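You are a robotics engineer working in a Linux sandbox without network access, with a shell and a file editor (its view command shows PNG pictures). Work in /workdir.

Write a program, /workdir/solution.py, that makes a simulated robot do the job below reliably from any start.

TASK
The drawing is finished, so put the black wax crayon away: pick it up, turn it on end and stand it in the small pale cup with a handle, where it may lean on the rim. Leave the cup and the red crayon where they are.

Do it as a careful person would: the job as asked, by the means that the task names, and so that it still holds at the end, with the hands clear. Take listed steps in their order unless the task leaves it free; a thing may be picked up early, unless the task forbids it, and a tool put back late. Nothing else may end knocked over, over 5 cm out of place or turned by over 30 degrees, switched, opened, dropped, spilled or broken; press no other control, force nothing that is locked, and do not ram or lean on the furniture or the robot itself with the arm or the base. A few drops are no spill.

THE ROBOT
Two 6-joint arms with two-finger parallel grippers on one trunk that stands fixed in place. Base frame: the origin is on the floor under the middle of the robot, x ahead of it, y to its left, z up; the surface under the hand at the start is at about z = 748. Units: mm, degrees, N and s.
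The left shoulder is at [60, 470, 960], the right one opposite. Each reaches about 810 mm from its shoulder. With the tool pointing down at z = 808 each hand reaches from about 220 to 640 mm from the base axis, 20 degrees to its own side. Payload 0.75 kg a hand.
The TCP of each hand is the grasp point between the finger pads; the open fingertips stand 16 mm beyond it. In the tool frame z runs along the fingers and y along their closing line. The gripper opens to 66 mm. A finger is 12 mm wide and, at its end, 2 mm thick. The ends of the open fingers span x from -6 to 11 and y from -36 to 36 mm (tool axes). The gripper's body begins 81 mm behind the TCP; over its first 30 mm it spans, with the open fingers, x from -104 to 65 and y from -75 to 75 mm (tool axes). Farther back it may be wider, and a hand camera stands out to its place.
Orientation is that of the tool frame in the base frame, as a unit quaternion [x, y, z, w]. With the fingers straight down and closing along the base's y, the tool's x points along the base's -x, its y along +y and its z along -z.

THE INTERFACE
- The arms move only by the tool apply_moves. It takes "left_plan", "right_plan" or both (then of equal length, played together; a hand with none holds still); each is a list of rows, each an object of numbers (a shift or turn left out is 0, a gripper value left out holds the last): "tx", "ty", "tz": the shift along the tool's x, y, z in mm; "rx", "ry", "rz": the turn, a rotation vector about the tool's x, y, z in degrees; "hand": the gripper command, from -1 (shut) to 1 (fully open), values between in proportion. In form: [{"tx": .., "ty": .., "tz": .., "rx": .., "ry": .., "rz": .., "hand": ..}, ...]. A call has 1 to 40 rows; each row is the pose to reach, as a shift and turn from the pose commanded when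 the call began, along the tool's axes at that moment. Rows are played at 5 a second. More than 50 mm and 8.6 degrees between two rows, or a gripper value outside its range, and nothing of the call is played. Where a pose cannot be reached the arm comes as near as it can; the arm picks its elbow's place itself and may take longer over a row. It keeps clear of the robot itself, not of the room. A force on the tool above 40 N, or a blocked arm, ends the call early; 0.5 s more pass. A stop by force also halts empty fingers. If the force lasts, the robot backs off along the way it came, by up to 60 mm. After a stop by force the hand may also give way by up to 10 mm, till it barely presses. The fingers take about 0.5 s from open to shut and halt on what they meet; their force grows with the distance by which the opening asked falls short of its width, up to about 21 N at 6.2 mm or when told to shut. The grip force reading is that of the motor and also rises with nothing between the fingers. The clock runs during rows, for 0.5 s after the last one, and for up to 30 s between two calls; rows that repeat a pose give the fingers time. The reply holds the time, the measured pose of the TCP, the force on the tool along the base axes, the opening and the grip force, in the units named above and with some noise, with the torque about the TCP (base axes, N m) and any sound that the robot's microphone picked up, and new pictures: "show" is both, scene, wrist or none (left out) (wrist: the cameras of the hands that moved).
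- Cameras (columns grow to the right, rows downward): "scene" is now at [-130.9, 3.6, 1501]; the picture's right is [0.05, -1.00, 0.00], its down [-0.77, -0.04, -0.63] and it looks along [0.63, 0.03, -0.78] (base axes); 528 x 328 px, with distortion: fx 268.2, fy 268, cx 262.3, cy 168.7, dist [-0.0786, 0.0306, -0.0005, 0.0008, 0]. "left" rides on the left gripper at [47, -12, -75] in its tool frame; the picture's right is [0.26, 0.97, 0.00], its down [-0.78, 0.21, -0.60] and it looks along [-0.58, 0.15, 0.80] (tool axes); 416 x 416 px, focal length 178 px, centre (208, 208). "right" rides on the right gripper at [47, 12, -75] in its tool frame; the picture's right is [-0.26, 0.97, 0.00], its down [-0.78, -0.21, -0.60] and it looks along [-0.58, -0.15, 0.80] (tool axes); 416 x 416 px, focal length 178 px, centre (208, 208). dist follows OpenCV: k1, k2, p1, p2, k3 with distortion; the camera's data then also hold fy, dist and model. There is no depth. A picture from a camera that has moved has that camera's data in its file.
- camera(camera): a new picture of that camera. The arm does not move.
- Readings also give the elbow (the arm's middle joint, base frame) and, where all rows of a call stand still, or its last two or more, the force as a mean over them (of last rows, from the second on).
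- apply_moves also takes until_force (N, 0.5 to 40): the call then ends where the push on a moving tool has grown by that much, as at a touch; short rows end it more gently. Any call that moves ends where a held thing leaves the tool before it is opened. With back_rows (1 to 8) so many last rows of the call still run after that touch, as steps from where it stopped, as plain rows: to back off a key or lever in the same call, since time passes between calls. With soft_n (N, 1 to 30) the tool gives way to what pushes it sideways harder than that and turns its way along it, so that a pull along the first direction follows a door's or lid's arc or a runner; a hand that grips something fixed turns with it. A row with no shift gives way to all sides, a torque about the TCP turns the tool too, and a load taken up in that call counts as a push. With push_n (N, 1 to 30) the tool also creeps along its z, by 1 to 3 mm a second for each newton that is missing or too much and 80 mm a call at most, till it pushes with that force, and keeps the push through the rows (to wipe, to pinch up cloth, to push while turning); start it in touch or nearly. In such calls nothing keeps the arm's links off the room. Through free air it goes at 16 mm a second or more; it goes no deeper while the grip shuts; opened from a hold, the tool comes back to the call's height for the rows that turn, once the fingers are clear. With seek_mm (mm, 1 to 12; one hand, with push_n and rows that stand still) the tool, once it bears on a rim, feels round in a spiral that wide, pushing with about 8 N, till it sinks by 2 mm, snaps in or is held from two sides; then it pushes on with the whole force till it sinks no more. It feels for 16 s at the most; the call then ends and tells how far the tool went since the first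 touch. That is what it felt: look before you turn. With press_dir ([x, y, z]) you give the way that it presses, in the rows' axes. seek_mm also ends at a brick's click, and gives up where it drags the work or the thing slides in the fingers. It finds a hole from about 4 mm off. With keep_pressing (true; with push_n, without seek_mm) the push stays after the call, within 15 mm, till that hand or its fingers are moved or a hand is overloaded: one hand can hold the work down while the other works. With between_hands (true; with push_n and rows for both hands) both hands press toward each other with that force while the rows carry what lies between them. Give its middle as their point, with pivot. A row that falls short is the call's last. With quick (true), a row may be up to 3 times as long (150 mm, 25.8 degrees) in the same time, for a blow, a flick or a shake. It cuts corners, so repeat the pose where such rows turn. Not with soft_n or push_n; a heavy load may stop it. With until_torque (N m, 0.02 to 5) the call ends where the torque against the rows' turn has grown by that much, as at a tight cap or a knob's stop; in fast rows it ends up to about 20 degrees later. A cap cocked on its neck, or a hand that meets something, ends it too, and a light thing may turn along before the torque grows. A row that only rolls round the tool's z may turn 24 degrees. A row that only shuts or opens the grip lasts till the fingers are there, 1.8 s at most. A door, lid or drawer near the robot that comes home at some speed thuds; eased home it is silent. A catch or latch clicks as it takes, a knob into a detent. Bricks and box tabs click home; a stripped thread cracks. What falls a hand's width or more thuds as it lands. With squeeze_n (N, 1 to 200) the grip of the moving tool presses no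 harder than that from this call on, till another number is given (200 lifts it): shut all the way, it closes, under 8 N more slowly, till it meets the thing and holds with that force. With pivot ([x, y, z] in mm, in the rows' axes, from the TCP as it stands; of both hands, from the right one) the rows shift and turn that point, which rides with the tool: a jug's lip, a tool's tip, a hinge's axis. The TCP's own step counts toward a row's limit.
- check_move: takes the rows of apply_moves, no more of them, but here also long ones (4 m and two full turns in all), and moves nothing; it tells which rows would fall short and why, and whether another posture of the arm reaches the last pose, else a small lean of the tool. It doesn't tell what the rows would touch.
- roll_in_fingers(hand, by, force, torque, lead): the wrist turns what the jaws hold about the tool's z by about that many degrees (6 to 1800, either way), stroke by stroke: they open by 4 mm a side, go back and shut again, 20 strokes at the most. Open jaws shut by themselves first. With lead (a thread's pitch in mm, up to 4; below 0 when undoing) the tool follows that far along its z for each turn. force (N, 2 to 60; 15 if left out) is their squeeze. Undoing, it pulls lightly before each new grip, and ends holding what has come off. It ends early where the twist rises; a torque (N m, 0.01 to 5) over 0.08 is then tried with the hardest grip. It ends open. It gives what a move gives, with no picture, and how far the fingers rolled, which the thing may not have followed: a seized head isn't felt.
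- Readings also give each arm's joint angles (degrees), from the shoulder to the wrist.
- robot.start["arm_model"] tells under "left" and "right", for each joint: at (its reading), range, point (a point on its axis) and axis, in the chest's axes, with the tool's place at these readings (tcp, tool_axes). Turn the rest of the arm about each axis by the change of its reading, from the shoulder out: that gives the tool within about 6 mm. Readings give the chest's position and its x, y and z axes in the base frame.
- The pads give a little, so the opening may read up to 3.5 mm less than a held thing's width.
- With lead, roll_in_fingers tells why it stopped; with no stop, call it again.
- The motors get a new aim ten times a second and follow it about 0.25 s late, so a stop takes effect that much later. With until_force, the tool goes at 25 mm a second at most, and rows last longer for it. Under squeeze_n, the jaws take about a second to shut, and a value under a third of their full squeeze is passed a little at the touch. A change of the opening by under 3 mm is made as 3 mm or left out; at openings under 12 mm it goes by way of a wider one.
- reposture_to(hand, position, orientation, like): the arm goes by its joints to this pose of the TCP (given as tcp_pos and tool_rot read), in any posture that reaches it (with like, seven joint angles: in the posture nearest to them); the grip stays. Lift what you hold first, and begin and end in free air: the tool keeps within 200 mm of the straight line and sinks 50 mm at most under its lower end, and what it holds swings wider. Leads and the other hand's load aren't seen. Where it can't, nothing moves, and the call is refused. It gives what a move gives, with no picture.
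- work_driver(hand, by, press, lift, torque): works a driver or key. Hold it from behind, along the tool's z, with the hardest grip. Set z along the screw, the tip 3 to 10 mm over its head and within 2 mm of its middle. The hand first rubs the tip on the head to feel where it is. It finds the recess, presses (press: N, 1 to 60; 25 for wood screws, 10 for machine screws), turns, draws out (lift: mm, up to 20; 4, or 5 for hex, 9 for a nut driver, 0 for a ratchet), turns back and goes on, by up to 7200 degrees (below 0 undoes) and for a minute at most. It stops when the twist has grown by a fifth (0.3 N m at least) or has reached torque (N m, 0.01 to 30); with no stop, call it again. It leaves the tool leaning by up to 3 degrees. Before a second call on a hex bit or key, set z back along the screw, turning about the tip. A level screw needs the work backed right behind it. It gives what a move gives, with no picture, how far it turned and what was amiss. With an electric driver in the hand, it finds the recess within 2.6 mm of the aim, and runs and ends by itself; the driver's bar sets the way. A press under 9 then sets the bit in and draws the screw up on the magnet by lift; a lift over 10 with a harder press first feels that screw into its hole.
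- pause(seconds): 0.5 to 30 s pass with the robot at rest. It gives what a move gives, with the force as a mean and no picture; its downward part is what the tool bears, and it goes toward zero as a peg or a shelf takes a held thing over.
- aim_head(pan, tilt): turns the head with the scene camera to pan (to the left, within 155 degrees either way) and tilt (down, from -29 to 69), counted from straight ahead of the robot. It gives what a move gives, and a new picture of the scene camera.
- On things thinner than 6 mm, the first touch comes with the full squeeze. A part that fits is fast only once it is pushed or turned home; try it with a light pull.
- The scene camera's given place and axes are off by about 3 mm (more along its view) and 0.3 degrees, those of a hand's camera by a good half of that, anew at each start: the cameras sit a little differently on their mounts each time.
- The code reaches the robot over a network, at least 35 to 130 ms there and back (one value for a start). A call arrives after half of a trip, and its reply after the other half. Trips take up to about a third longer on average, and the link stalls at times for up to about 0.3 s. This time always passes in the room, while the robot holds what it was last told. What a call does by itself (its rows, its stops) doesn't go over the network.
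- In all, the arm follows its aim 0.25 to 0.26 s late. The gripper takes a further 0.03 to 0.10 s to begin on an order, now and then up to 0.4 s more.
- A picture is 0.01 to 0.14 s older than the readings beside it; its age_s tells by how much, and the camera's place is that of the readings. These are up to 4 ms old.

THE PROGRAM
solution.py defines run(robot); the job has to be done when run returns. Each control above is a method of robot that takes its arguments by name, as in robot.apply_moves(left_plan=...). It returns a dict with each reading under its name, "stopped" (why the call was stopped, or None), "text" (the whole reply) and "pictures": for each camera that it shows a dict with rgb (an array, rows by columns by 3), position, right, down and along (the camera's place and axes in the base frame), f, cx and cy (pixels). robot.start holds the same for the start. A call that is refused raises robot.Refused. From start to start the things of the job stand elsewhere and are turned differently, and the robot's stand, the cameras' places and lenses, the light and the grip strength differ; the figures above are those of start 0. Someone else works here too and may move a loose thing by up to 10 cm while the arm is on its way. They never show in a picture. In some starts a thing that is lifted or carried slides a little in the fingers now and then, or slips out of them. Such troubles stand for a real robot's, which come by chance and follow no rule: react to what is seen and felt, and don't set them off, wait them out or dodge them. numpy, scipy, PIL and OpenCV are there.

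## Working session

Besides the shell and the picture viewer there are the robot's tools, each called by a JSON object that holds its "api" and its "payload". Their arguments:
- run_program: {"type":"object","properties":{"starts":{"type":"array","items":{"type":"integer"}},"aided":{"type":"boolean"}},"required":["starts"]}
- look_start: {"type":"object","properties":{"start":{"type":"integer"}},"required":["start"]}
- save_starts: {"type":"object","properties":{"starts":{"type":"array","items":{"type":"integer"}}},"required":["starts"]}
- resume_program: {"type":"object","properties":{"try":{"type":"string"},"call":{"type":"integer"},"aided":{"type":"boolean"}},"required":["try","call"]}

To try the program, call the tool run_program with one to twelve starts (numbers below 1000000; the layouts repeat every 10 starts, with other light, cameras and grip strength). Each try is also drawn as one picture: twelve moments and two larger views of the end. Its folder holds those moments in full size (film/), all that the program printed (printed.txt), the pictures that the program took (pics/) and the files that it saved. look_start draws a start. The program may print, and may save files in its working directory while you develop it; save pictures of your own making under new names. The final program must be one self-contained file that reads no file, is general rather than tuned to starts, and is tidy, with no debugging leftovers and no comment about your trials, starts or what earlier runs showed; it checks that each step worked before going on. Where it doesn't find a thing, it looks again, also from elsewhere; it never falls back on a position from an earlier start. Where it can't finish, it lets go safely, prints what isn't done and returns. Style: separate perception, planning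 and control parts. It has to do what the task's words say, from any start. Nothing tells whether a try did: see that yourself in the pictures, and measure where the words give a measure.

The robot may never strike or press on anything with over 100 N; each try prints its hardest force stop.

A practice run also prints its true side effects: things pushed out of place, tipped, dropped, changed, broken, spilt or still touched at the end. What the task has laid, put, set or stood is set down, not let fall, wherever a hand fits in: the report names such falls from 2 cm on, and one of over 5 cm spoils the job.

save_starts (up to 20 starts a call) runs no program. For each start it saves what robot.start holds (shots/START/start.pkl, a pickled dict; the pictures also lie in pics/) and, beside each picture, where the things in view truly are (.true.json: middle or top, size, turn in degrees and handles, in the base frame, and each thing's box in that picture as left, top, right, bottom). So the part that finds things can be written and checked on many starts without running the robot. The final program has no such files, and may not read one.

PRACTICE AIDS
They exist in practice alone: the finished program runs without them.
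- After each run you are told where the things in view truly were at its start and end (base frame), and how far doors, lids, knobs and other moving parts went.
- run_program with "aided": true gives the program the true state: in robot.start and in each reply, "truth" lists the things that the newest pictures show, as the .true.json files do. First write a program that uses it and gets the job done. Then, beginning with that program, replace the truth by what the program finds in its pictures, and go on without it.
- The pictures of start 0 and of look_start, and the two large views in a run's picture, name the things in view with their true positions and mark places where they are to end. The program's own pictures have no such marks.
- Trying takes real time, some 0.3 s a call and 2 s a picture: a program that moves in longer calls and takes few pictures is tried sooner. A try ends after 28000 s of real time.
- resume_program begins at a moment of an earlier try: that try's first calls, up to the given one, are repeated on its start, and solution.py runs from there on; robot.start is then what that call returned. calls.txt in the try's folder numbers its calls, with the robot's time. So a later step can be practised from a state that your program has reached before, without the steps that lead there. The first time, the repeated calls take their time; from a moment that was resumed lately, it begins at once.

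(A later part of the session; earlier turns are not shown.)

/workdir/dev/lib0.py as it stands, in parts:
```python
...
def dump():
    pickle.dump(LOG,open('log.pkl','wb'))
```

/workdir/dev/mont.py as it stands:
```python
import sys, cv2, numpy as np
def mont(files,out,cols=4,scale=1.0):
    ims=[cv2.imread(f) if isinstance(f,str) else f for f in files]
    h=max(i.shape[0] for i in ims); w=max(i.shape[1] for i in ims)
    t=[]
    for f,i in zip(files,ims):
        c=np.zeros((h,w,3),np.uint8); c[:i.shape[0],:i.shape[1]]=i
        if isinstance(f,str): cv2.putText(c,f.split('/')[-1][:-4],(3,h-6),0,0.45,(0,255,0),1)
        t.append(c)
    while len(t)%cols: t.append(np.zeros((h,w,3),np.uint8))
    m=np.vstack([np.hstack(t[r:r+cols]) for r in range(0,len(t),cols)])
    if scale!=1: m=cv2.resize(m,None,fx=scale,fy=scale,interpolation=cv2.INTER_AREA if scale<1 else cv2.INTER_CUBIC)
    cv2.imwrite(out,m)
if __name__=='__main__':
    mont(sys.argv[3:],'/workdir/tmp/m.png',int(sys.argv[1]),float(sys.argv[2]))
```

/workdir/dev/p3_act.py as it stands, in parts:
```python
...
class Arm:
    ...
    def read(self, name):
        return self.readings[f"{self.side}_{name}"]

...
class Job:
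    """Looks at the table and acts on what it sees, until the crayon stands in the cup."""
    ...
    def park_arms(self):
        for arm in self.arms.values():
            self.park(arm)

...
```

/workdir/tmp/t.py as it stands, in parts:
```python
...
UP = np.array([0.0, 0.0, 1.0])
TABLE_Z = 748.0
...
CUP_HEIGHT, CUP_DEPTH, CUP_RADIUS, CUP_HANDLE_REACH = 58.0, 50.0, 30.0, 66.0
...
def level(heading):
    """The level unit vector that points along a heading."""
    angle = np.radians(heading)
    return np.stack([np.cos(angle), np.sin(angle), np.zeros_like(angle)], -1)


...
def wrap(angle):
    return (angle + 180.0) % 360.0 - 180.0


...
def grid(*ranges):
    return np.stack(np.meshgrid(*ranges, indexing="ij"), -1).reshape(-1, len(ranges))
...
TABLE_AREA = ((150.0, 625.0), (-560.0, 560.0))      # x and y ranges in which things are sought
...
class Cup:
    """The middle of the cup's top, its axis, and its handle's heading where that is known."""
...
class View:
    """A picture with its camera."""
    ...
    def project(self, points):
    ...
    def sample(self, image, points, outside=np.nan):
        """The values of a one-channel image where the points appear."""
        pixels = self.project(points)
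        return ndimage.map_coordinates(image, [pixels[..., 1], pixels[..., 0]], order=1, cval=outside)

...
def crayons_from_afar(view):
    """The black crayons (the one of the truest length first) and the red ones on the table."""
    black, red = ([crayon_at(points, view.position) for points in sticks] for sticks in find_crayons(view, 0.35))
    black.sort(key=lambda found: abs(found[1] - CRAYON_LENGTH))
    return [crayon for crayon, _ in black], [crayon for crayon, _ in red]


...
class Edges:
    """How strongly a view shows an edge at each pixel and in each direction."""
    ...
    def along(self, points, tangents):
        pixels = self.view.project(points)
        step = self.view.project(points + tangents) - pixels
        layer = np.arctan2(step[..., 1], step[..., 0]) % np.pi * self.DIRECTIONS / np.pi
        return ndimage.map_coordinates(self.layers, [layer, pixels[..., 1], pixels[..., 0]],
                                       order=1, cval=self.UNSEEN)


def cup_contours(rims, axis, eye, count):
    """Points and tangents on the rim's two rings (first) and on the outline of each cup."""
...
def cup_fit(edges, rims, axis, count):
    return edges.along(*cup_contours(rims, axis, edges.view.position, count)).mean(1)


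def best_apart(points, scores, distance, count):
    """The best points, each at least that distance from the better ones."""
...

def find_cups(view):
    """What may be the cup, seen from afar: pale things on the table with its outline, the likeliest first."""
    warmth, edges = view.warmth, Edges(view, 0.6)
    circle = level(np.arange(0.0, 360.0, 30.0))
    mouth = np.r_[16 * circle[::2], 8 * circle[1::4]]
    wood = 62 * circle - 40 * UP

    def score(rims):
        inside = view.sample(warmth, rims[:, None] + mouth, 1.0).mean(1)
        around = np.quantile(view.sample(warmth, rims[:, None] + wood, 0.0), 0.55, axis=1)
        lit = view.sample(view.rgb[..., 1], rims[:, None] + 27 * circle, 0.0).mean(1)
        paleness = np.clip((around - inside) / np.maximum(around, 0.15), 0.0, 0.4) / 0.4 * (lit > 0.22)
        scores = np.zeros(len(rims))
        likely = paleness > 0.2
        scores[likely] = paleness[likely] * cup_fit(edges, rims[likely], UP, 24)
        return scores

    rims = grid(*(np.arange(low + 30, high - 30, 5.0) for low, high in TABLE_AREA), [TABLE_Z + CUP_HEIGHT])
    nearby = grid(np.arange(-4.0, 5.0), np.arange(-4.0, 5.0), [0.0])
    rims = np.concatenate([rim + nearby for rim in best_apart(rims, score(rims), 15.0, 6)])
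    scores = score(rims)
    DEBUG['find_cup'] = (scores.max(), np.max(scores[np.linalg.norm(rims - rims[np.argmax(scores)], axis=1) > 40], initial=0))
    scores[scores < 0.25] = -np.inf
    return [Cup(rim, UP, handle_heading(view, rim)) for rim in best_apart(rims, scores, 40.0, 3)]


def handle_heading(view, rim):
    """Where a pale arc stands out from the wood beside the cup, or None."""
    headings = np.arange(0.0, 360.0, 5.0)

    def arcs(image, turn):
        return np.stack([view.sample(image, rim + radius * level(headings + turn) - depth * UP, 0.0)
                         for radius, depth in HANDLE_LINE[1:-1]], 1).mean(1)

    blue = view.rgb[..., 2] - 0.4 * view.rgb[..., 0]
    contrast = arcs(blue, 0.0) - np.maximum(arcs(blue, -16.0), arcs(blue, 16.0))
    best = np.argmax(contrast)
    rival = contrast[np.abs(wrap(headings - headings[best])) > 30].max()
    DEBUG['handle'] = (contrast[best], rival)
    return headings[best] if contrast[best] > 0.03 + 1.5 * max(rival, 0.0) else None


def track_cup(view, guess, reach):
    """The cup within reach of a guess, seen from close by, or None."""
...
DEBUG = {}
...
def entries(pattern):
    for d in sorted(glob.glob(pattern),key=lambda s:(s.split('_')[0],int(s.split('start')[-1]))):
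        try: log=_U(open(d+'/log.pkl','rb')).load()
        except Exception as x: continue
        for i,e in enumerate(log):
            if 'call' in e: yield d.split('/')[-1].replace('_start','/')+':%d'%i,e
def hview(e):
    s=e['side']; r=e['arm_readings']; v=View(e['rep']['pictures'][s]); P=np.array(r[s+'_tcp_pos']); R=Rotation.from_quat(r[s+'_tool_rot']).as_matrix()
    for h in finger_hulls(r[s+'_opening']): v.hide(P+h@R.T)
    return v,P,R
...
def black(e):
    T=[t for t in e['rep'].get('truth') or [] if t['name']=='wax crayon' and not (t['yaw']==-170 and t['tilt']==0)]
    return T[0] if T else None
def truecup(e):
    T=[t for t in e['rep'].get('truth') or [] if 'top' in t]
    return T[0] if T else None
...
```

View /workdir/tmp/m.png

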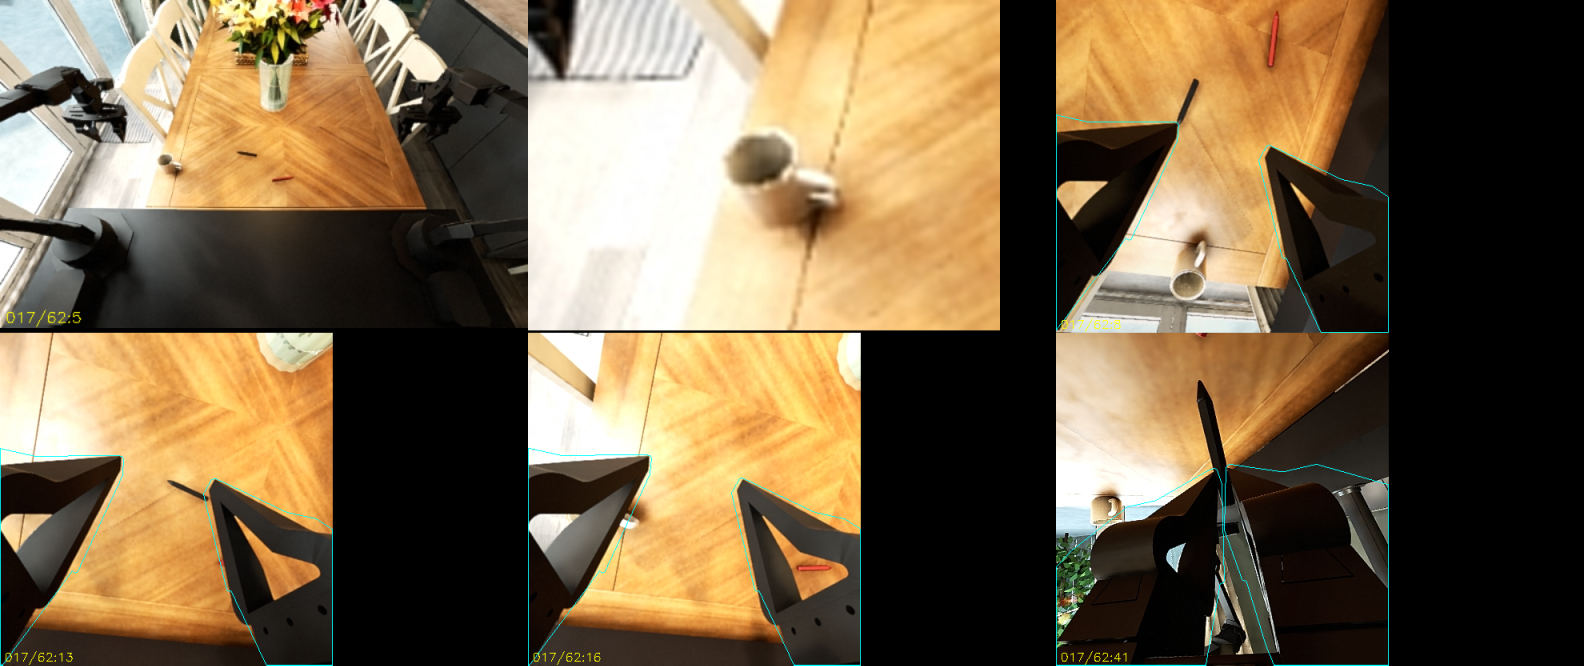

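{"api": "save_starts", "payload": {"starts": [902,912,922,932,942,952,962,972,982,992,900,901,903,904,905,906,907,908,909,918]}}

```text
shots/902: start.pkl, pics/000_scene.true.json, pics/000_right.true.json, pics/000_left.true.json
shots/912: start.pkl, pics/000_scene.true.json, pics/000_right.true.json, pics/000_left.true.json
shots/922: start.pkl, pics/000_scene.true.json, pics/000_right.true.json, pics/000_left.true.json
shots/932: start.pkl, pics/000_scene.true.json, pics/000_right.true.json, pics/000_left.true.json
shots/942: start.pkl, pics/000_scene.true.json, pics/000_right.true.json, pics/000_left.true.json
shots/952: start.pkl, pics/000_scene.true.json, pics/000_right.true.json, pics/000_left.true.json
shots/962: start.pkl, pics/000_scene.true.json, pics/000_right.true.json, pics/000_left.true.json
shots/972: start.pkl, pics/000_scene.true.json, pics/000_right.true.json, pics/000_left.true.json
shots/982: start.pkl, pics/000_scene.true.json, pics/000_right.true.json, pics/000_left.true.json
shots/992: start.pkl, pics/000_scene.true.json, pics/000_right.true.json, pics/000_left.true.json
shots/900: start.pkl, pics/000_scene.true.json, pics/000_right.true.json, pics/000_left.true.json
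shots/901: start.pkl, pics/000_scene.true.json, pics/000_right.true.json, pics/000_left.true.json
shots/903: start.pkl, pics/000_scene.true.json, pics/000_right.true.json, pics/000_left.true.json
shots/904: start.pkl, pics/000_scene.true.json, pics/000_right.true.json, pics/000_left.true.json
shots/905: start.pkl, pics/000_scene.true.json, pics/000_right.true.json, pics/000_left.true.json
shots/906: start.pkl, pics/000_scene.true.json, pics/000_right.true.json, pics/000_left.true.json
shots/907: start.pkl, pics/000_scene.true.json, pics/000_right.true.json, pics/000_left.true.json
shots/908: start.pkl, pics/000_scene.true.json, pics/000_right.true.json, pics/000_left.true.json
shots/909: start.pkl, pics/000_scene.true.json, pics/000_right.true.json, pics/000_left.true.json
shots/918: start.pkl, pics/000_scene.true.json, pics/000_right.true.json, pics/000_left.true.json
```

```bash
cd /workdir; cat > dev/t_data.py <<'E'
import json
D=[]; seen=set()
for n,e in entries('runs/0*'):
    st=int(n.split('/')[1].split(':')[0])
    if e['call']=='aim_head' and truecup(e) is not None:
        key=(st,black(e) is not None and black(e)['centre'][2]>760)
        if key in seen: continue
        seen.add(key); D.append(dict(n=n,kind='aim',pic=e['rep']['pictures']['scene'],cup=truecup(e)['top'][:2],yaw=truecup(e)['yaw'],filled=key[1]))
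    if e['call']=='camera' and 'scout' in e['tag'] and (st,'s',tuple(np.round(e['aim']))) not in seen:
        seen.add((st,'s',tuple(np.round(e['aim'])))); v,P,R=hview(e)
        T=json.load(open(f'shots/{st%10}/pics/000_scene.true.json'))['things']; top=[t for t in T if 'top' in t][0]
        D.append(dict(n=n,kind='scout',pic=e['rep']['pictures'][e['side']],hidden=v.hidden,cup=top['top'][:2],yaw=top['yaw'],filled=False))
for s in sorted(int(x.split('/')[1]) for x in glob.glob('shots/*')):
    d=pickle.load(open(f'shots/{s}/start.pkl','rb'))
    T=json.load(open(f'shots/{s%10}/pics/000_scene.true.json'))['things']; top=[t for t in T if 'top' in t][0]
    D.append(dict(n='s%d'%s,kind='start',pic=d['pictures']['scene'],cup=top['top'][:2],yaw=top['yaw'],filled=False))
pickle.dump(D,open('tmp/cups.pkl','wb'))
import collections; print(collections.Counter((d['kind'],d['filled']) for d in D))
ims=[]
for d in [d for d in D if d['kind']=='aim' and not d['filled']]+[d for d in D if d['kind']=='start' and d['n'].endswith('2')]:
    v=View(d['pic']); u=v.project(np.r_[d['cup'],790.]).astype(int)+30; im=cv2.copyMakeBorder(np.asarray(d['pic']['rgb'])[:,:,::-1],30,30,30,30,0)
    im=cv2.resize(im[u[1]-20:u[1]+20,u[0]-20:u[0]+20],None,fx=3,fy=3,interpolation=cv2.INTER_CUBIC); cv2.putText(im,d['n'].split(':')[0].split('/')[-1],(2,116),0,0.4,(255,0,0),1); ims.append(im)
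mont(ims,'tmp/m.png',12,1)
E
echo ok
```

```text
ok
```

```bash
cd /workdir; cat > dev/p8_collect.py <<'E'


def run(robot):
    job = Job(robot)
    job.park_arms()
    for pan, tilt in ((0.0, 55.0), (18.0, 42.0), (-18.0, 42.0)):
        robot.aim_head(pan=pan, tilt=tilt)
E
cat dev/p0_head.py dev/p1_see.py dev/p2_plan.py dev/p3_act.py dev/p8_collect.py dev/p9_dev.py > solution.py; python3 -c "import solution"
```

```text
(no output)
```

{"api": "run_program", "payload": {"starts": [62,72,82,702,712,722,732,742,752,762,772,782], "aided": true}}

```text
start 62: the program ran to its end; ended at 9 s after 7 calls; force stops 0; side effects: none; picture: runs/019_start62/film.png
truly, at the start (base frame, mm): wax crayon middle [457.0, 60.0, 753.0], turned -11.0 degrees; espresso cup top [387.0, 352.0, 755.0], turned -103.0 degrees; espresso cup middle [383.0, 335.0, 777.0], turned -103.0 degrees; wax crayon middle [340.0, -78.0, 753.0], turned -170.0 degrees
truly, at the end (base frame, mm): wax crayon middle [457.0, 60.0, 753.0], turned -11.0 degrees; espresso cup top [387.0, 352.0, 755.0], turned -103.0 degrees; espresso cup middle [383.0, 335.0, 777.0], turned -103.0 degrees; wax crayon middle [340.0, -78.0, 753.0], turned -170.0 degrees

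start 72: the program ran to its end; ended at 10 s after 7 calls; force stops 0; side effects: none; picture: runs/019_start72/film.png
truly, at the start (base frame, mm): wax crayon middle [457.0, 59.0, 753.0], turned -11.0 degrees; espresso cup top [387.0, 352.0, 755.0], turned -103.0 degrees; wax crayon middle [340.0, -78.0, 753.0], turned -170.0 degrees; espresso cup middle [383.0, 335.0, 777.0], turned -103.0 degrees; cut glass vase middle [770.0, -55.0, 866.0], turned 90.0 degrees
truly, at the end (base frame, mm): wax crayon middle [457.0, 59.0, 753.0], turned -11.0 degrees; espresso cup top [387.0, 352.0, 755.0], turned -103.0 degrees; espresso cup middle [383.0, 335.0, 777.0], turned -103.0 degrees; wax crayon middle [340.0, -78.0, 753.0], turned -170.0 degrees

start 82: the program ran to its end; ended at 7 s after 5 calls; force stops 0; side effects: none; picture: runs/019_start82/film.png
truly, at the start (base frame, mm): wax crayon middle [457.0, 59.0, 753.0], turned -11.0 degrees; espresso cup top [387.0, 352.0, 755.0], turned -103.0 degrees; espresso cup middle [383.0, 335.0, 777.0], turned -103.0 degrees
truly, at the end (base frame, mm): wax crayon middle [457.0, 59.0, 753.0], turned -11.0 degrees; espresso cup top [387.0, 352.0, 755.0], turned -103.0 degrees; espresso cup middle [383.0, 335.0, 777.0], turned -103.0 degrees; wax crayon middle [340.0, -78.0, 753.0], turned -170.0 degrees

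start 702: the program ran to its end; ended at 8 s after 7 calls; force stops 0; side effects: none; picture: runs/019_start702/film.png
truly, at the start (base frame, mm): wax crayon middle [457.0, 59.0, 753.0], turned -11.0 degrees; espresso cup top [387.0, 352.0, 755.0], turned -103.0 degrees; espresso cup middle [383.0, 335.0, 777.0], turned -103.0 degrees
truly, at the end (base frame, mm): wax crayon middle [457.0, 59.0, 753.0], turned -11.0 degrees; espresso cup top [387.0, 352.0, 755.0], turned -103.0 degrees; espresso cup middle [383.0, 335.0, 777.0], turned -103.0 degrees; wax crayon middle [340.0, -78.0, 753.0], turned -170.0 degrees

start 712: the program ran to its end; ended at 9 s after 7 calls; force stops 0; side effects: none; picture: runs/019_start712/film.png
truly, at the start (base frame, mm): wax crayon middle [457.0, 59.0, 753.0], turned -11.0 degrees; espresso cup top [387.0, 352.0, 755.0], turned -103.0 degrees; espresso cup middle [383.0, 335.0, 777.0], turned -103.0 degrees
truly, at the end (base frame, mm): wax crayon middle [457.0, 59.0, 753.0], turned -11.0 degrees; espresso cup top [387.0, 352.0, 755.0], turned -103.0 degrees; espresso cup middle [383.0, 335.0, 777.0], turned -103.0 degrees; wax crayon middle [340.0, -78.0, 753.0], turned -170.0 degrees

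start 722: the program ran to its end; ended at 8 s after 7 calls; force stops 0; side effects: none; picture: runs/019_start722/film.png
truly, at the start (base frame, mm): wax crayon middle [457.0, 59.0, 753.0], turned -11.0 degrees; espresso cup top [387.0, 352.0, 755.0], turned -103.0 degrees; espresso cup middle [383.0, 335.0, 777.0], turned -103.0 degrees
truly, at the end (base frame, mm): wax crayon middle [457.0, 59.0, 753.0], turned -11.0 degrees; espresso cup top [387.0, 352.0, 755.0], turned -103.0 degrees; espresso cup middle [383.0, 335.0, 777.0], turned -103.0 degrees; wax crayon middle [340.0, -78.0, 753.0], turned -170.0 degrees

start 732: the program ran to its end; ended at 9 s after 7 calls; force stops 0; side effects: none; picture: runs/019_start732/film.png
truly, at the start (base frame, mm): wax crayon middle [457.0, 59.0, 753.0], turned -11.0 degrees; espresso cup top [387.0, 352.0, 755.0], turned -103.0 degrees; espresso cup middle [383.0, 335.0, 777.0], turned -103.0 degrees
truly, at the end (base frame, mm): wax crayon middle [457.0, 59.0, 753.0], turned -11.0 degrees; espresso cup top [387.0, 352.0, 755.0], turned -103.0 degrees; espresso cup middle [383.0, 335.0, 777.0], turned -103.0 degrees; wax crayon middle [340.0, -78.0, 753.0], turned -170.0 degrees

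start 742: the program ran to its end; ended at 9 s after 7 calls; force stops 0; side effects: none; picture: runs/019_start742/film.png
truly, at the start (base frame, mm): wax crayon middle [457.0, 60.0, 753.0], turned -11.0 degrees; espresso cup top [387.0, 352.0, 755.0], turned -103.0 degrees; espresso cup middle [383.0, 335.0, 777.0], turned -103.0 degrees
truly, at the end (base frame, mm): wax crayon middle [457.0, 60.0, 753.0], turned -11.0 degrees; espresso cup top [387.0, 352.0, 755.0], turned -103.0 degrees; espresso cup middle [383.0, 335.0, 777.0], turned -103.0 degrees; wax crayon middle [340.0, -78.0, 753.0], turned -170.0 degrees

start 752: the program ran to its end; ended at 9 s after 7 calls; force stops 0; side effects: none; picture: runs/019_start752/film.png
truly, at the start (base frame, mm): wax crayon middle [457.0, 59.0, 753.0], turned -11.0 degrees; espresso cup top [387.0, 352.0, 755.0], turned -103.0 degrees; espresso cup middle [383.0, 335.0, 777.0], turned -103.0 degrees
truly, at the end (base frame, mm): wax crayon middle [457.0, 59.0, 753.0], turned -11.0 degrees; espresso cup top [387.0, 352.0, 755.0], turned -103.0 degrees; espresso cup middle [383.0, 335.0, 777.0], turned -103.0 degrees; wax crayon middle [340.0, -78.0, 753.0], turned -170.0 degrees

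start 762: the program ran to its end; ended at 8 s after 7 calls; force stops 0; side effects: none; picture: runs/019_start762/film.png
truly, at the start (base frame, mm): wax crayon middle [457.0, 59.0, 753.0], turned -11.0 degrees; espresso cup top [387.0, 352.0, 755.0], turned -103.0 degrees; espresso cup middle [383.0, 335.0, 777.0], turned -103.0 degrees
truly, at the end (base frame, mm): wax crayon middle [457.0, 59.0, 753.0], turned -11.0 degrees; espresso cup top [387.0, 352.0, 755.0], turned -103.0 degrees; espresso cup middle [383.0, 335.0, 777.0], turned -103.0 degrees; wax crayon middle [340.0, -78.0, 753.0], turned -170.0 degrees

start 772: the program ran to its end; ended at 8 s after 7 calls; force stops 0; side effects: none; picture: runs/019_start772/film.png
truly, at the start (base frame, mm): wax crayon middle [457.0, 59.0, 753.0], turned -11.0 degrees; espresso cup top [387.0, 352.0, 755.0], turned -103.0 degrees; espresso cup middle [383.0, 335.0, 777.0], turned -103.0 degrees
truly, at the end (base frame, mm): wax crayon middle [457.0, 59.0, 753.0], turned -11.0 degrees; espresso cup top [387.0, 352.0, 755.0], turned -103.0 degrees; espresso cup middle [383.0, 335.0, 777.0], turned -103.0 degrees; wax crayon middle [340.0, -78.0, 753.0], turned -170.0 degrees

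start 782: the program ran to its end; ended at 10 s after 7 calls; force stops 0; side effects: none; picture: runs/019_start782/film.png
truly, at the start (base frame, mm): wax crayon middle [457.0, 59.0, 753.0], turned -11.0 degrees; espresso cup top [387.0, 352.0, 755.0], turned -103.0 degrees; wax crayon middle [340.0, -78.0, 753.0], turned -170.0 degrees; espresso cup middle [383.0, 335.0, 777.0], turned -103.0 degrees
truly, at the end (base frame, mm): wax crayon middle [457.0, 59.0, 753.0], turned -11.0 degrees; espresso cup top [387.0, 352.0, 755.0], turned -103.0 degrees; espresso cup middle [383.0, 335.0, 777.0], turned -103.0 degrees; wax crayon middle [340.0, -78.0, 753.0], turned -170.0 degrees
```

```bash
cd /workdir; python3 - <<'E'
s=open('dev/t_data.py').read()
s=s.replace("key=(st,black(e) is not None and black(e)['centre'][2]>760)","key=(st,black(e) is not None and black(e)['centre'][2]>760,round(e['rep']['head pan, tilt'][0]/9))")
s=s.replace("kind='aim'","kind='aim' if key[2]==0 else 'side'",1)
s=s.replace("[d for d in D if d['kind']=='aim' and not d['filled']]+[d for d in D if d['kind']=='start' and d['n'].endswith('2')]","[d for d in D if d['kind']=='aim' and not d['filled']]")
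open('dev/t_data.py','w').write(s)
E
cat dev/p0_head.py dev/p1_see.py dev/p2_plan.py dev/t_log.py dev/t_data.py > tmp/t.py; python3 tmp/t.py
```

```text
Counter({('start', False): 80, ('aim', False): 64, ('aim', True): 54, ('scout', False): 38, ('side', False): 24})
```

View /workdir/tmp/m.png

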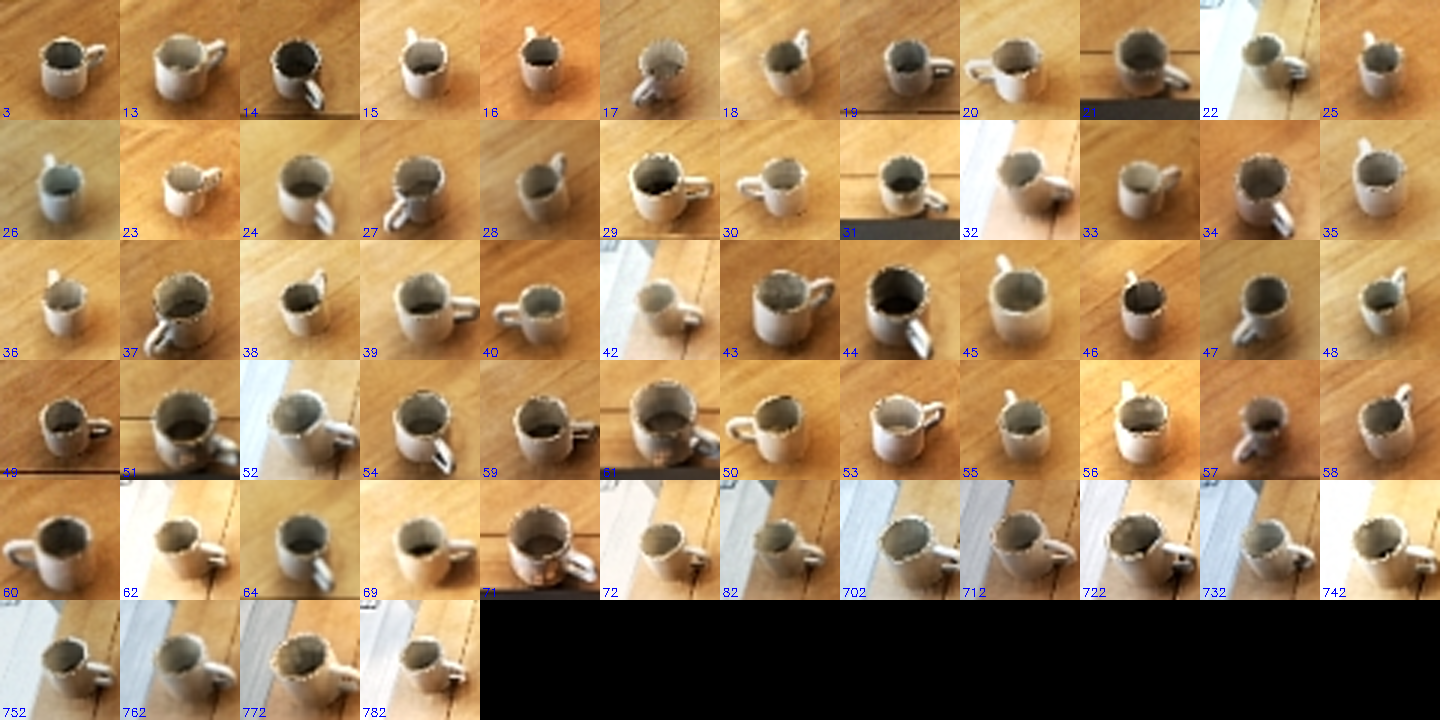

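```bash
cd /workdir; cat > dev/t_feat.py <<'E'
D=pickle.load(open('tmp/cups.pkl','rb'))
circle = level(np.arange(0.0, 360.0, 30.0))
mouth = np.r_[16 * circle[::2], 8 * circle[1::4]]
OUT=[]
for d in D:
    if d['kind']=='scout': continue
    v=View(d['pic']); W=v.warmth; edges=Edges(v,0.6); root=np.sqrt(v.rgb+0.02)
    rims = grid(*(np.arange(low + 30, high - 30, 4.0) for low, high in TABLE_AREA), [TABLE_Z + CUP_HEIGHT])
    wood=np.nanquantile(v.sample(W,rims[::7]-CUP_HEIGHT*UP),0.6)
    inside=v.sample(W,rims[:,None]+mouth,1.0).mean(1)
    rims=rims[inside<0.95*wood]
    fit=cup_fit(edges,rims,UP,24)
    nearby = grid(np.arange(-3.0, 4.0), np.arange(-3.0, 4.0), [0.0])
    true=np.r_[d['cup'],806.]; isnear=np.linalg.norm(rims-true,axis=1)<17
    c=best_apart(rims,fit,12.0,60)+(best_apart(rims[isnear],fit[isnear],8.0,2) if isnear.any() else [])
    C=[]
    for r in c:
        rr=r+nearby; C.append(rr[np.argmax(cup_fit(edges,rr,UP,24))])
    R=np.array(C); e=edges.along(*cup_contours(R,UP,v.position,24))
    col=lambda pts: np.stack([v.sample(root[...,k],R[:,None]+pts) for k in range(3)],-1)
    wm=lambda pts: v.sample(W,R[:,None]+pts)
    OUT.append(dict(n=d['n'],kind=d['kind'],filled=d['filled'],wood=wood,R=R,err=np.linalg.norm(R-true,axis=1),e=e,cm=col(mouth),cr=col(27*circle),co=col(44*circle),cw=col(62*circle-40*UP),wm=wm(mouth),wo=wm(44*circle),ww=wm(62*circle-40*UP),wf=wm(50*circle-58*UP)))
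pickle.dump(OUT,open('tmp/feat.pkl','wb'))
E
cat dev/p0_head.py dev/p1_see.py dev/p2_plan.py dev/t_log.py dev/t_feat.py > tmp/t.py; time python3 tmp/t.py
cat > tmp/f.py <<'E'
import pickle,numpy as np,warnings; warnings.simplefilter('ignore')
np.set_printoptions(precision=2,suppress=True,linewidth=200)
O=pickle.load(open('tmp/feat.pkl','rb'))
def feats(o):
    F={}
    e=o['e']; F['fit']=e.mean(1); F['outer']=e[:,:24].mean(1); F['inner']=e[:,24:48].mean(1); F['body']=e[:,48:].mean(1)
    ring=np.maximum(e[:,:24],e[:,24:48]); F['ring']=ring.mean(1); F['ringq']=np.quantile(ring,0.25,axis=1)
    ins=np.nan_to_num(o['wm'],nan=1).mean(1); F['pale']=1-ins/o['wood']
    ar=np.quantile(np.nan_to_num(o['ww']),0.55,axis=1); F['locpale']=(ar-ins)/np.maximum(ar,0.15)
    F['ontable']=np.quantile(np.nan_to_num(o['ww']),0.55,axis=1)/o['wood']; F['ontable8']=np.quantile(np.nan_to_num(o['ww']),0.8,axis=1)/o['wood']
    m=np.nanmedian(o['cm'],1)[:,None]; dd=np.nan_to_num(np.linalg.norm(o['co']-m,axis=2)); F['dq']=np.quantile(dd,0.3,axis=1); F['dmed']=np.median(dd,1)
    dd=np.nan_to_num(np.linalg.norm(o['cw']-m,axis=2)); F['dwq']=np.quantile(dd,0.3,axis=1)
    F['lit']=np.nan_to_num(o['cr'][...,1]**2-0.02).mean(1); F['mouthsd']=np.nan_to_num(np.linalg.norm(o['cm']-m,axis=2),nan=1).mean(1)
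    F['aroundlit']=np.quantile(np.nan_to_num(o['cw'][...,0]**2),0.4,axis=1)
    return F
for o in O: o['F']=feats(o)
def report(name,f,kinds=('aim','side'),show=0):
    P=[];N=[];M=[]
    for o in O:
        if o['kind'] not in kinds: continue
        s=f(o['F']); t=o['err']<17; fa=o['err']>45
        p=s[t].max() if t.any() else 0; n=s[fa].max(); P.append(p);N.append(n);M.append((p-n,o['n'],o['R'][fa][np.argmax(s[fa])]))
    M.sort(key=lambda x:x[0]); print(name,'pos',np.sort(P)[:5],'neg',np.sort(N)[-5:],'margin',np.array([m[0] for m in M[:5]]))
    for m in M[:show]: print('     ',m)
if __name__=='__main__':
    T={k:np.array([o['F'][k][np.where(o['err']<17,o['F']['fit'],-1).argmax()] for o in O if o['kind']!='start' and (o['err']<17).any()]) for k in O[0]['F']}
    N={k:np.concatenate([o['F'][k][o['err']>45] for o in O if o['kind']!='start']) for k in O[0]['F']}
    for k in T: print('%9s'%k,np.quantile(T[k],[0,.02,.1,.5,.9,1]),np.quantile(N[k],[0.01,.1,.5,.9,.99,1]))
    cl=lambda x,a:np.clip(x/a,0,1)
    report('old',lambda F:F['fit']*cl(F['locpale'],.4)*(F['lit']>.22),show=4)
    report('fit',lambda F:F['fit'])
    report('ringq',lambda F:F['ringq'])
    report('new',lambda F:F['fit']*cl(F['pale'],.35)*cl(F['dq'],.15)*(F['lit']>.22)*cl(F['ontable8'],.4),show=4)
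E
python3 tmp/f.py
```

```text
      fit [0.3  0.33 0.39 0.47 0.56 0.61] [0.15 0.16 0.19 0.24 0.34 0.45]
    outer [0.32 0.35 0.4  0.49 0.56 0.67] [0.11 0.15 0.22 0.29 0.4  0.5 ]
    inner [0.33 0.38 0.47 0.62 0.71 0.77] [0.11 0.15 0.22 0.29 0.41 0.56]
     body [0.11 0.14 0.17 0.28 0.42 0.53] [0.01 0.02 0.12 0.27 0.35 0.44]
     ring [0.35 0.41 0.5  0.63 0.72 0.77] [0.13 0.18 0.25 0.32 0.45 0.57]
    ringq [0.14 0.2  0.38 0.55 0.7  0.75] [0.   0.01 0.03 0.13 0.31 0.46]
     pale [0.32 0.39 0.48 0.6  0.76 1.04] [-0.    0.09  0.45  1.14  1.3   1.69]
  locpale [-0.27 -0.19  0.16  0.51  0.68  1.04] [-1.44 -0.41  0.04  0.61  1.1   1.58]
  ontable [0.35 0.37 0.43 0.85 0.99 1.13] [-0.21 -0.08  0.57  0.9   1.05  1.18]
 ontable8 [0.51 0.56 0.61 0.92 1.12 1.18] [-0.15  0.02  0.77  1.04  1.19  1.42]
       dq [0.12 0.14 0.22 0.42 0.65 0.82] [0.01 0.03 0.07 0.19 0.47 0.82]
     dmed [0.15 0.15 0.27 0.47 0.7  0.87] [0.03 0.05 0.11 0.28 0.55 0.96]
      dwq [0.11 0.15 0.2  0.37 0.57 0.81] [0.   0.04 0.1  0.24 0.48 0.99]
      lit [0.25 0.39 0.45 0.59 0.74 0.83] [0.19 0.4  0.63 0.83 0.94 0.99]
  mouthsd [0.05 0.06 0.07 0.1  0.16 0.21] [0.01 0.02 0.04 0.15 0.33 0.58]
aroundlit [0.53 0.57 0.64 0.79 0.95 1.01] [0.09 0.33 0.68 0.92 1.   1.02]
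old pos [0.06 0.07 0.08 0.12 0.13] neg [0.27 0.29 0.29 0.3  0.3 ] margin [-0.16 -0.15 -0.14 -0.11 -0.11]
      (np.float32(-0.16407067), '017/62:46', array([595., 402., 806.]))
      (np.float32(-0.14998218), '017/62:5', array([595., 402., 806.]))
      (np.float32(-0.14158726), '019/782:7', array([592., 397., 806.]))
      (np.float32(-0.11467038), '019/72:6', array([592., 395., 806.]))
fit pos [0.3  0.3  0.32 0.33 0.36] neg [0.42 0.42 0.42 0.44 0.45] margin [-0.07  0.    0.01  0.01  0.02]
ringq pos [0.19 0.2  0.22 0.22 0.23] neg [0.42 0.43 0.43 0.44 0.46] margin [-0.19 -0.09 -0.04 -0.04 -0.03]
new pos [0.27 0.28 0.3  0.32 0.33] neg [0.34 0.35 0.35 0.35 0.36] margin [0.04 0.05 0.06 0.06 0.07]
      (np.float32(0.044780344), '019/732:6', array([345., 303., 806.]))
      (np.float32(0.049325317), '010/17:5', array([ 515., -511.,  806.]))
      (np.float32(0.05657801), '019/772:7', array([345., 305., 806.]))
      (np.float32(0.058187038), '019/772:6', array([349., 306., 806.]))
real	6m50.684s
user	4m52.404s
sys	1m57.306s
```

```bash
cd /workdir; cat > tmp/g.py <<'E'
from f import *
cl=lambda x,a:np.clip(x/a,0,1)
base=lambda F:cl(F['pale'],.35)*(F['lit']>.22)
for kinds in (('aim','side'),):
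    report('new',lambda F:F['fit']*base(F)*cl(F['dq'],.15)*cl(F['ontable8'],.4),kinds)
    report('dq.25',lambda F:F['fit']*base(F)*cl(F['dq'],.25)*cl(F['ontable8'],.4),kinds)
    report('dwq.2',lambda F:F['fit']*base(F)*cl(F['dwq'],.2)*cl(F['ontable8'],.4),kinds)
    report('dwq.15',lambda F:F['fit']*base(F)*cl(F['dwq'],.15)*cl(F['ontable8'],.4),kinds)
    report('nodq',lambda F:F['fit']*base(F)*cl(F['ontable8'],.5),kinds)
    report('nodq55',lambda F:F['fit']*base(F)*cl(F['ontable'],.35),kinds)
    report('nodq55 pale.45',lambda F:F['fit']*cl(F['pale'],.45)*(F['lit']>.22)*cl(F['ontable'],.35),kinds)
    report('alit',lambda F:F['fit']*cl(F['pale'],.45)*(F['lit']>.22)*cl(F['ontable'],.35)*cl(F['aroundlit'],.5),kinds)
    report('alit dwq',lambda F:F['fit']*cl(F['pale'],.45)*cl(F['ontable'],.35)*cl(F['aroundlit'],.5)*cl(F['dwq'],.15),kinds,3)
    report('ring',lambda F:F['ring']*cl(F['pale'],.45)*cl(F['ontable'],.35)*cl(F['aroundlit'],.5)*cl(F['dwq'],.15),kinds,3)
    report('ring+q',lambda F:(F['ring']+F['ringq'])/2*cl(F['pale'],.45)*cl(F['ontable'],.35)*cl(F['aroundlit'],.5)*cl(F['dwq'],.15),kinds,3)
    report('sd',lambda F:F['fit']*cl(F['pale'],.45)*cl(F['ontable'],.35)*cl(F['aroundlit'],.5)*cl(F['dwq']/F['mouthsd'],1.5),kinds,3)
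    report('sd dq',lambda F:F['fit']*cl(F['pale'],.45)*cl(F['ontable'],.35)*cl(F['aroundlit'],.5)*cl(F['dq']/F['mouthsd'],1.5),kinds,3)
    report('sd dq2',lambda F:F['fit']*cl(F['pale'],.45)*cl(F['ontable'],.35)*cl(F['aroundlit'],.5)*cl(F['dq']/(F['mouthsd']+0.05),1.3),kinds,3)
    report('sd dwq2',lambda F:F['fit']*cl(F['pale'],.45)*cl(F['ontable'],.35)*cl(F['aroundlit'],.5)*cl(F['dwq']/(F['mouthsd']+0.05),1.2),kinds,3)
report('start',lambda F:F['fit']*cl(F['pale'],.45)*cl(F['ontable'],.35)*cl(F['aroundlit'],.5)*cl(F['dq']/(F['mouthsd']+0.05),1.3),('start',),4)
E
cd tmp; cd ..; PYTHONPATH=tmp python3 tmp/g.py
```

```text
new pos [0.27 0.28 0.3  0.32 0.33] neg [0.34 0.35 0.35 0.35 0.36] margin [0.04 0.05 0.06 0.06 0.07]
dq.25 pos [0.18 0.18 0.2  0.25 0.26] neg [0.32 0.33 0.33 0.33 0.34] margin [-0.03 -0.01  0.02  0.03  0.04]
dwq.2 pos [0.17 0.24 0.24 0.27 0.29] neg [0.33 0.33 0.34 0.35 0.35] margin [-0.05 -0.01 -0.    0.02  0.04]
dwq.15 pos [0.23 0.28 0.3  0.32 0.33] neg [0.33 0.33 0.34 0.35 0.35] margin [0.01 0.02 0.04 0.06 0.07]
nodq pos [0.3  0.3  0.32 0.33 0.36] neg [0.34 0.35 0.35 0.35 0.36] margin [0.04 0.04 0.07 0.08 0.08]
nodq55 pos [0.3  0.3  0.32 0.33 0.36] neg [0.34 0.35 0.35 0.35 0.36] margin [0.04 0.04 0.07 0.08 0.08]
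nodq55 pale.45 pos [0.3  0.3  0.32 0.33 0.36] neg [0.31 0.35 0.35 0.35 0.36] margin [0.04 0.07 0.08 0.1  0.11]
alit pos [0.3  0.3  0.32 0.33 0.36] neg [0.29 0.3  0.3  0.3  0.31] margin [0.04 0.07 0.08 0.1  0.11]
alit dwq pos [0.23 0.28 0.3  0.32 0.33] neg [0.29 0.3  0.3  0.3  0.31] margin [0.02 0.05 0.07 0.08 0.1 ]
      (np.float32(0.017112166), '010/17:5', array([ 525., -513.,  806.]))
      (np.float32(0.048902214), '019/772:7', array([344., 327., 806.]))
      (np.float32(0.0713498), '019/732:6', array([345., 303., 806.]))
ring pos [0.34 0.35 0.38 0.41 0.42] neg [0.37 0.37 0.37 0.38 0.39] margin [0.01 0.06 0.07 0.08 0.1 ]
      (np.float32(0.009778082), '010/17:5', array([ 525., -513.,  806.]))
      (np.float32(0.0550887), '011/23:5', array([409.,   9., 806.]))
      (np.float32(0.06686026), '019/712:6', array([353., 310., 806.]))
ring+q pos [0.26 0.26 0.31 0.32 0.32] neg [0.3  0.3  0.31 0.31 0.32] margin [0.03 0.06 0.07 0.07 0.09]
      (np.float32(0.02887103), '019/712:6', array([353., 310., 806.]))
      (np.float32(0.06437552), '019/732:6', array([332., 315., 806.]))
      (np.float32(0.06877673), '011/23:5', array([409.,   9., 806.]))
sd pos [0.21 0.25 0.26 0.28 0.32] neg [0.29 0.29 0.29 0.3  0.31] margin [0.01 0.01 0.03 0.04 0.07]
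      (np.float32(0.01279442), '010/17:5', array([ 595., -532.,  806.]))
      (np.float32(0.013647363), '019/772:7', array([227., -60., 806.]))
      (np.float32(0.032823354), '012/33:76', array([595., 403., 806.]))
sd dq pos [0.25 0.28 0.28 0.32 0.32] neg [0.27 0.28 0.29 0.3  0.31] margin [0.04 0.05 0.05 0.08 0.09]
      (np.float32(0.04159181), '010/17:5', array([ 595., -532.,  806.]))
      (np.float32(0.045292407), '019/772:6', array([595., 418., 806.]))
      (np.float32(0.051784605), '019/772:7', array([227., -60., 806.]))
sd dq2 pos [0.2  0.22 0.25 0.32 0.32] neg [0.27 0.27 0.28 0.3  0.31] margin [0.01 0.01 0.01 0.09 0.13]
      (np.float32(0.008137524), '019/772:6', array([595., 409., 806.]))
      (np.float32(0.01158236), '019/772:7', array([227., -60., 806.]))
      (np.float32(0.01279442), '010/17:5', array([ 595., -532.,  806.]))
sd dwq2 pos [0.18 0.24 0.25 0.25 0.31] neg [0.28 0.29 0.29 0.3  0.31] margin [-0.02  0.    0.01  0.06  0.07]
      (np.float32(-0.017812073), '019/772:7', array([227., -60., 806.]))
      (np.float32(0.0036545545), '019/772:6', array([595., 418., 806.]))
      (np.float32(0.01279442), '010/17:5', array([ 595., -532.,  806.]))
start pos [0.1  0.3  0.31 0.32 0.34] neg [0.38 0.39 0.4  0.42 0.43] margin [-0.2  -0.06 -0.06 -0.02  0.01]
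      (np.float32(-0.20000207), 's962', array([ 356., -324.,  806.]))
      (np.float32(-0.062574565), 's901', array([595., 175., 806.]))
      (np.float32(-0.05815378), 's13', array([595.,  89., 806.]))
      (np.float32(-0.022468269), 's4', array([584.,  96., 806.]))
```

```bash
cd /workdir/dev; python3 - <<'E'
s=open('p1_see.py').read()
a=s.index("def find_cups"); b=s.index("def handle_heading")
s=s[:a]+'''def find_cups(view):
    """What may be the cup: pale things amid the wood that have its outline, the likeliest first."""
    places = grid(*(np.arange(low + 30, high - 30, 5.0) for low, high in TABLE_AREA), [TABLE_Z + CUP_HEIGHT])
    circle = level(np.arange(0.0, 360.0, 30.0))
    mouth, surroundings = np.r_[16 * circle[::2], 8 * circle[1::4]], 62 * circle - 40 * UP

    def against_table(image):
        on_table = view.sample(np.where(view.hidden, np.nan, image), places - CUP_HEIGHT * UP)
        return image / max(np.quantile(np.r_[on_table[np.isfinite(on_table)], 0.0], 0.6), 0.1)

    warmth, orange = against_table(view.warmth), against_table(view.rgb[..., 0] - view.rgb[..., 2])
    warmth[view.hidden] = 1.0
    edges = Edges(view, 0.6)

    def score(rims):
        pale = 1.0 - view.sample(warmth, rims[:, None] + mouth, 1.0).mean(1)
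        amid_wood = np.quantile(view.sample(orange, rims[:, None] + surroundings, 0.0), 0.5, axis=1)
        scores = np.clip(pale / 0.45, 0.0, 1.0) * np.clip(amid_wood / 0.35, 0.0, 1.0)
        likely = scores > 0.2
        scores[likely] *= cup_fit(edges, rims[likely], UP, 24)
        return scores * likely

    nearby = grid(np.arange(-4.0, 5.0), np.arange(-4.0, 5.0), [0.0])
    rims = np.concatenate([rim + nearby for rim in best_apart(places, score(places), 15.0, 8)])
    scores = score(rims)
    DEBUG['find_cup'] = (scores.max(), np.max(scores[np.linalg.norm(rims - rims[np.argmax(scores)], axis=1) > 40], initial=0))
    scores[scores < 0.22] = -np.inf
    return [Cup(rim, UP, handle_heading(view, rim)) for rim in best_apart(rims, scores, 40.0, 3)]


'''+s[b:]
open('p1_see.py','w').write(s)
E
cat > t_cups.py <<'E'
D=pickle.load(open('tmp/cups.pkl','rb')); S=[]
for d in D:
    if d['kind'] not in sys.argv[1:]: continue
    v=View(d['pic']); true=np.r_[d['cup'],806.]
    if 'hidden' in d: v.hidden=d['hidden']
    cups=find_cups(v); sc=np.array(DEBUG['find_cup'])*100
    if d['kind']=='scout':
        vis=(v.sample(v.hidden.astype(np.float32),true+30*level(np.arange(0,360,30.)),1.0)<0.5).mean()
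        tr=[(track_cup(v,c,25.),DEBUG['track'][:3]) for c in cups]
        print(d['n'],'vis %.1f'%vis,sc,[round(np.linalg.norm(c.rim-true)) for c in cups],[(round(np.linalg.norm(t.rim-true)),np.array(q)*100) for t,q in tr if t is not None]); continue
    err=np.linalg.norm(cups[0].rim-true) if cups else 999; S.append(sc)
    he=None if not cups or cups[0].handle is None else abs(wrap(cups[0].handle-d['yaw']))
    b,r=crayons_from_afar(v)
    if err>17 or sc[0]-sc[1]<7 or (he or 0)>20 or (d['kind']!='start' and (len(b)!=1-d['filled'] or len(r)!=1)): print(d['n'],d['kind'],round(err),sc,he,'black',len(b),'red',len(r))
if S: S=np.array(S); print(len(S),np.sort(S[:,0])[:8],np.sort(S[:,1])[-8:])
E
cd ..; cat dev/p0_head.py dev/p1_see.py dev/p2_plan.py dev/t_log.py dev/t_cups.py > tmp/t.py; export OMP_NUM_THREADS=1; (python3 tmp/t.py aim side > tmp/a.txt 2>&1 & python3 tmp/t.py scout > tmp/b.txt 2>&1; wait); cat tmp/a.txt tmp/b.txt
```

```text
010/17:5 aim 8 [29.5 26. ] 7.0 black 1 red 1
013/59:5 aim 4 [49.3 19.3] None black 2 red 1
019/82:3 aim 6 [35.5 24.8] 2.0 black 0 red 1
019/82:4 side 7 [44.7 24.3] 2.0 black 0 red 1
019/82:5 side 6 [42.3 25.4] 7.0 black 0 red 1
019/732:6 side 4 [31.9 26.8] 3.0 black 1 red 1
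019/772:7 side 4 [29.9 27.6] 3.0 black 1 red 1
142 [29.5 29.9 31.9 33.  35.5 36.1 36.5 37.4] [31.5 31.8 31.8 31.9 32.2 32.4 34.8 35. ]
010/13:34 vis 0.0 [13.6 13.3] [] []
010/13:37 vis 0.7 [40.4 25.2] [5, 396] [(9, array([61.5, 52.7, 44.5])), (413, array([72.9, 43.2, 25.6]))]
010/13:40 vis 0.0 [16.4 15.8] [] []
010/13:43 vis 0.0 [13.6 13.5] [] []
010/13:48 vis 0.0 [23.5  9.7] [542] []
010/13:51 vis 1.0 [36.3 16.4] [20] [(27, array([67.7, 58.8, 51.3]))]
010/13:54 vis 0.0 [18.1 16.7] [] []
010/13:57 vis 0.0 [19.2 15.1] [] []
010/15:34 vis 0.0 [12.8 12.3] [] []
010/15:37 vis 1.0 [48.9 22.2] [4, 52] [(11, array([100. ,  51.8,  43.7]))]
010/15:40 vis 1.0 [42.7 17.3] [6] [(20, array([100. ,  50.9,  39.6]))]
010/15:43 vis 0.2 [29.4 16.6] [22] [(23, array([58.3, 54.4, 40.7]))]
010/15:48 vis 0.0 [19.2 12.9] [] []
010/15:51 vis 0.0 [16. 13.] [] []
010/15:54 vis 0.4 [42.1 20.2] [18] [(17, array([64.6, 56.7, 48.5]))]
010/15:57 vis 0.0 [21.9 16.5] [] []
010/20:34 vis 0.0 [21.6 17. ] [] []
010/20:37 vis 1.0 [34.  22.7] [6, 285] [(23, array([100. ,  50.3,  37.3]))]
010/20:40 vis 1.0 [40.5 17.6] [6] [(5, array([100. ,  59.7,  53.9]))]
010/20:43 vis 0.3 [31.9 14.6] [31] [(13, array([55.2, 58.6, 54. ]))]
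010/20:48 vis 0.0 [14.4 13.6] [] []
010/20:51 vis 0.0 [22.8 12.5] [175] []
010/20:54 vis 0.1 [20.7 19. ] [] []
010/20:57 vis 0.0 [18.4 16.3] [] []
010/26:25 vis 0.0 [16.5 12.3] [] []
010/26:28 vis 1.0 [51.9 15.2] [5] [(9, array([100. ,  52.5,  46.1]))]
010/26:31 vis 1.0 [61.1 17.9] [4] [(11, array([100. ,  55. ,  44.3]))]
010/26:34 vis 0.2 [32.1 24.7] [56, 19] [(22, array([47.9, 63.7, 55.4]))]
010/26:39 vis 0.0 [20.8 15.2] [] []
010/26:42 vis 0.0 [15.7 15.4] [] []
010/26:45 vis 0.3 [21.7 18.1] [] []
010/26:48 vis 0.0 [21.4 19.8] [] []
011/13:24 vis 1.0 [57.4 19.8] [4] [(8, array([100. ,  54. ,  39.5]))]
013/44:42 vis 1.0 [58.5 18.5] [3] [(12, array([100. ,  58.9,  51. ]))]
017/62:8 vis 1.0 [44.2 21.7] [8] [(9, array([100. ,  58. ,  50.3]))]
017/62:13 vis 0.0 [14.4 13.6] [] []
017/62:16 vis 0.0 [18.5 15.4] [] []
017/62:60 vis 0.8 [24.4 19.5] [8] [(17, array([67.7, 40.3, 26.4]))]
```

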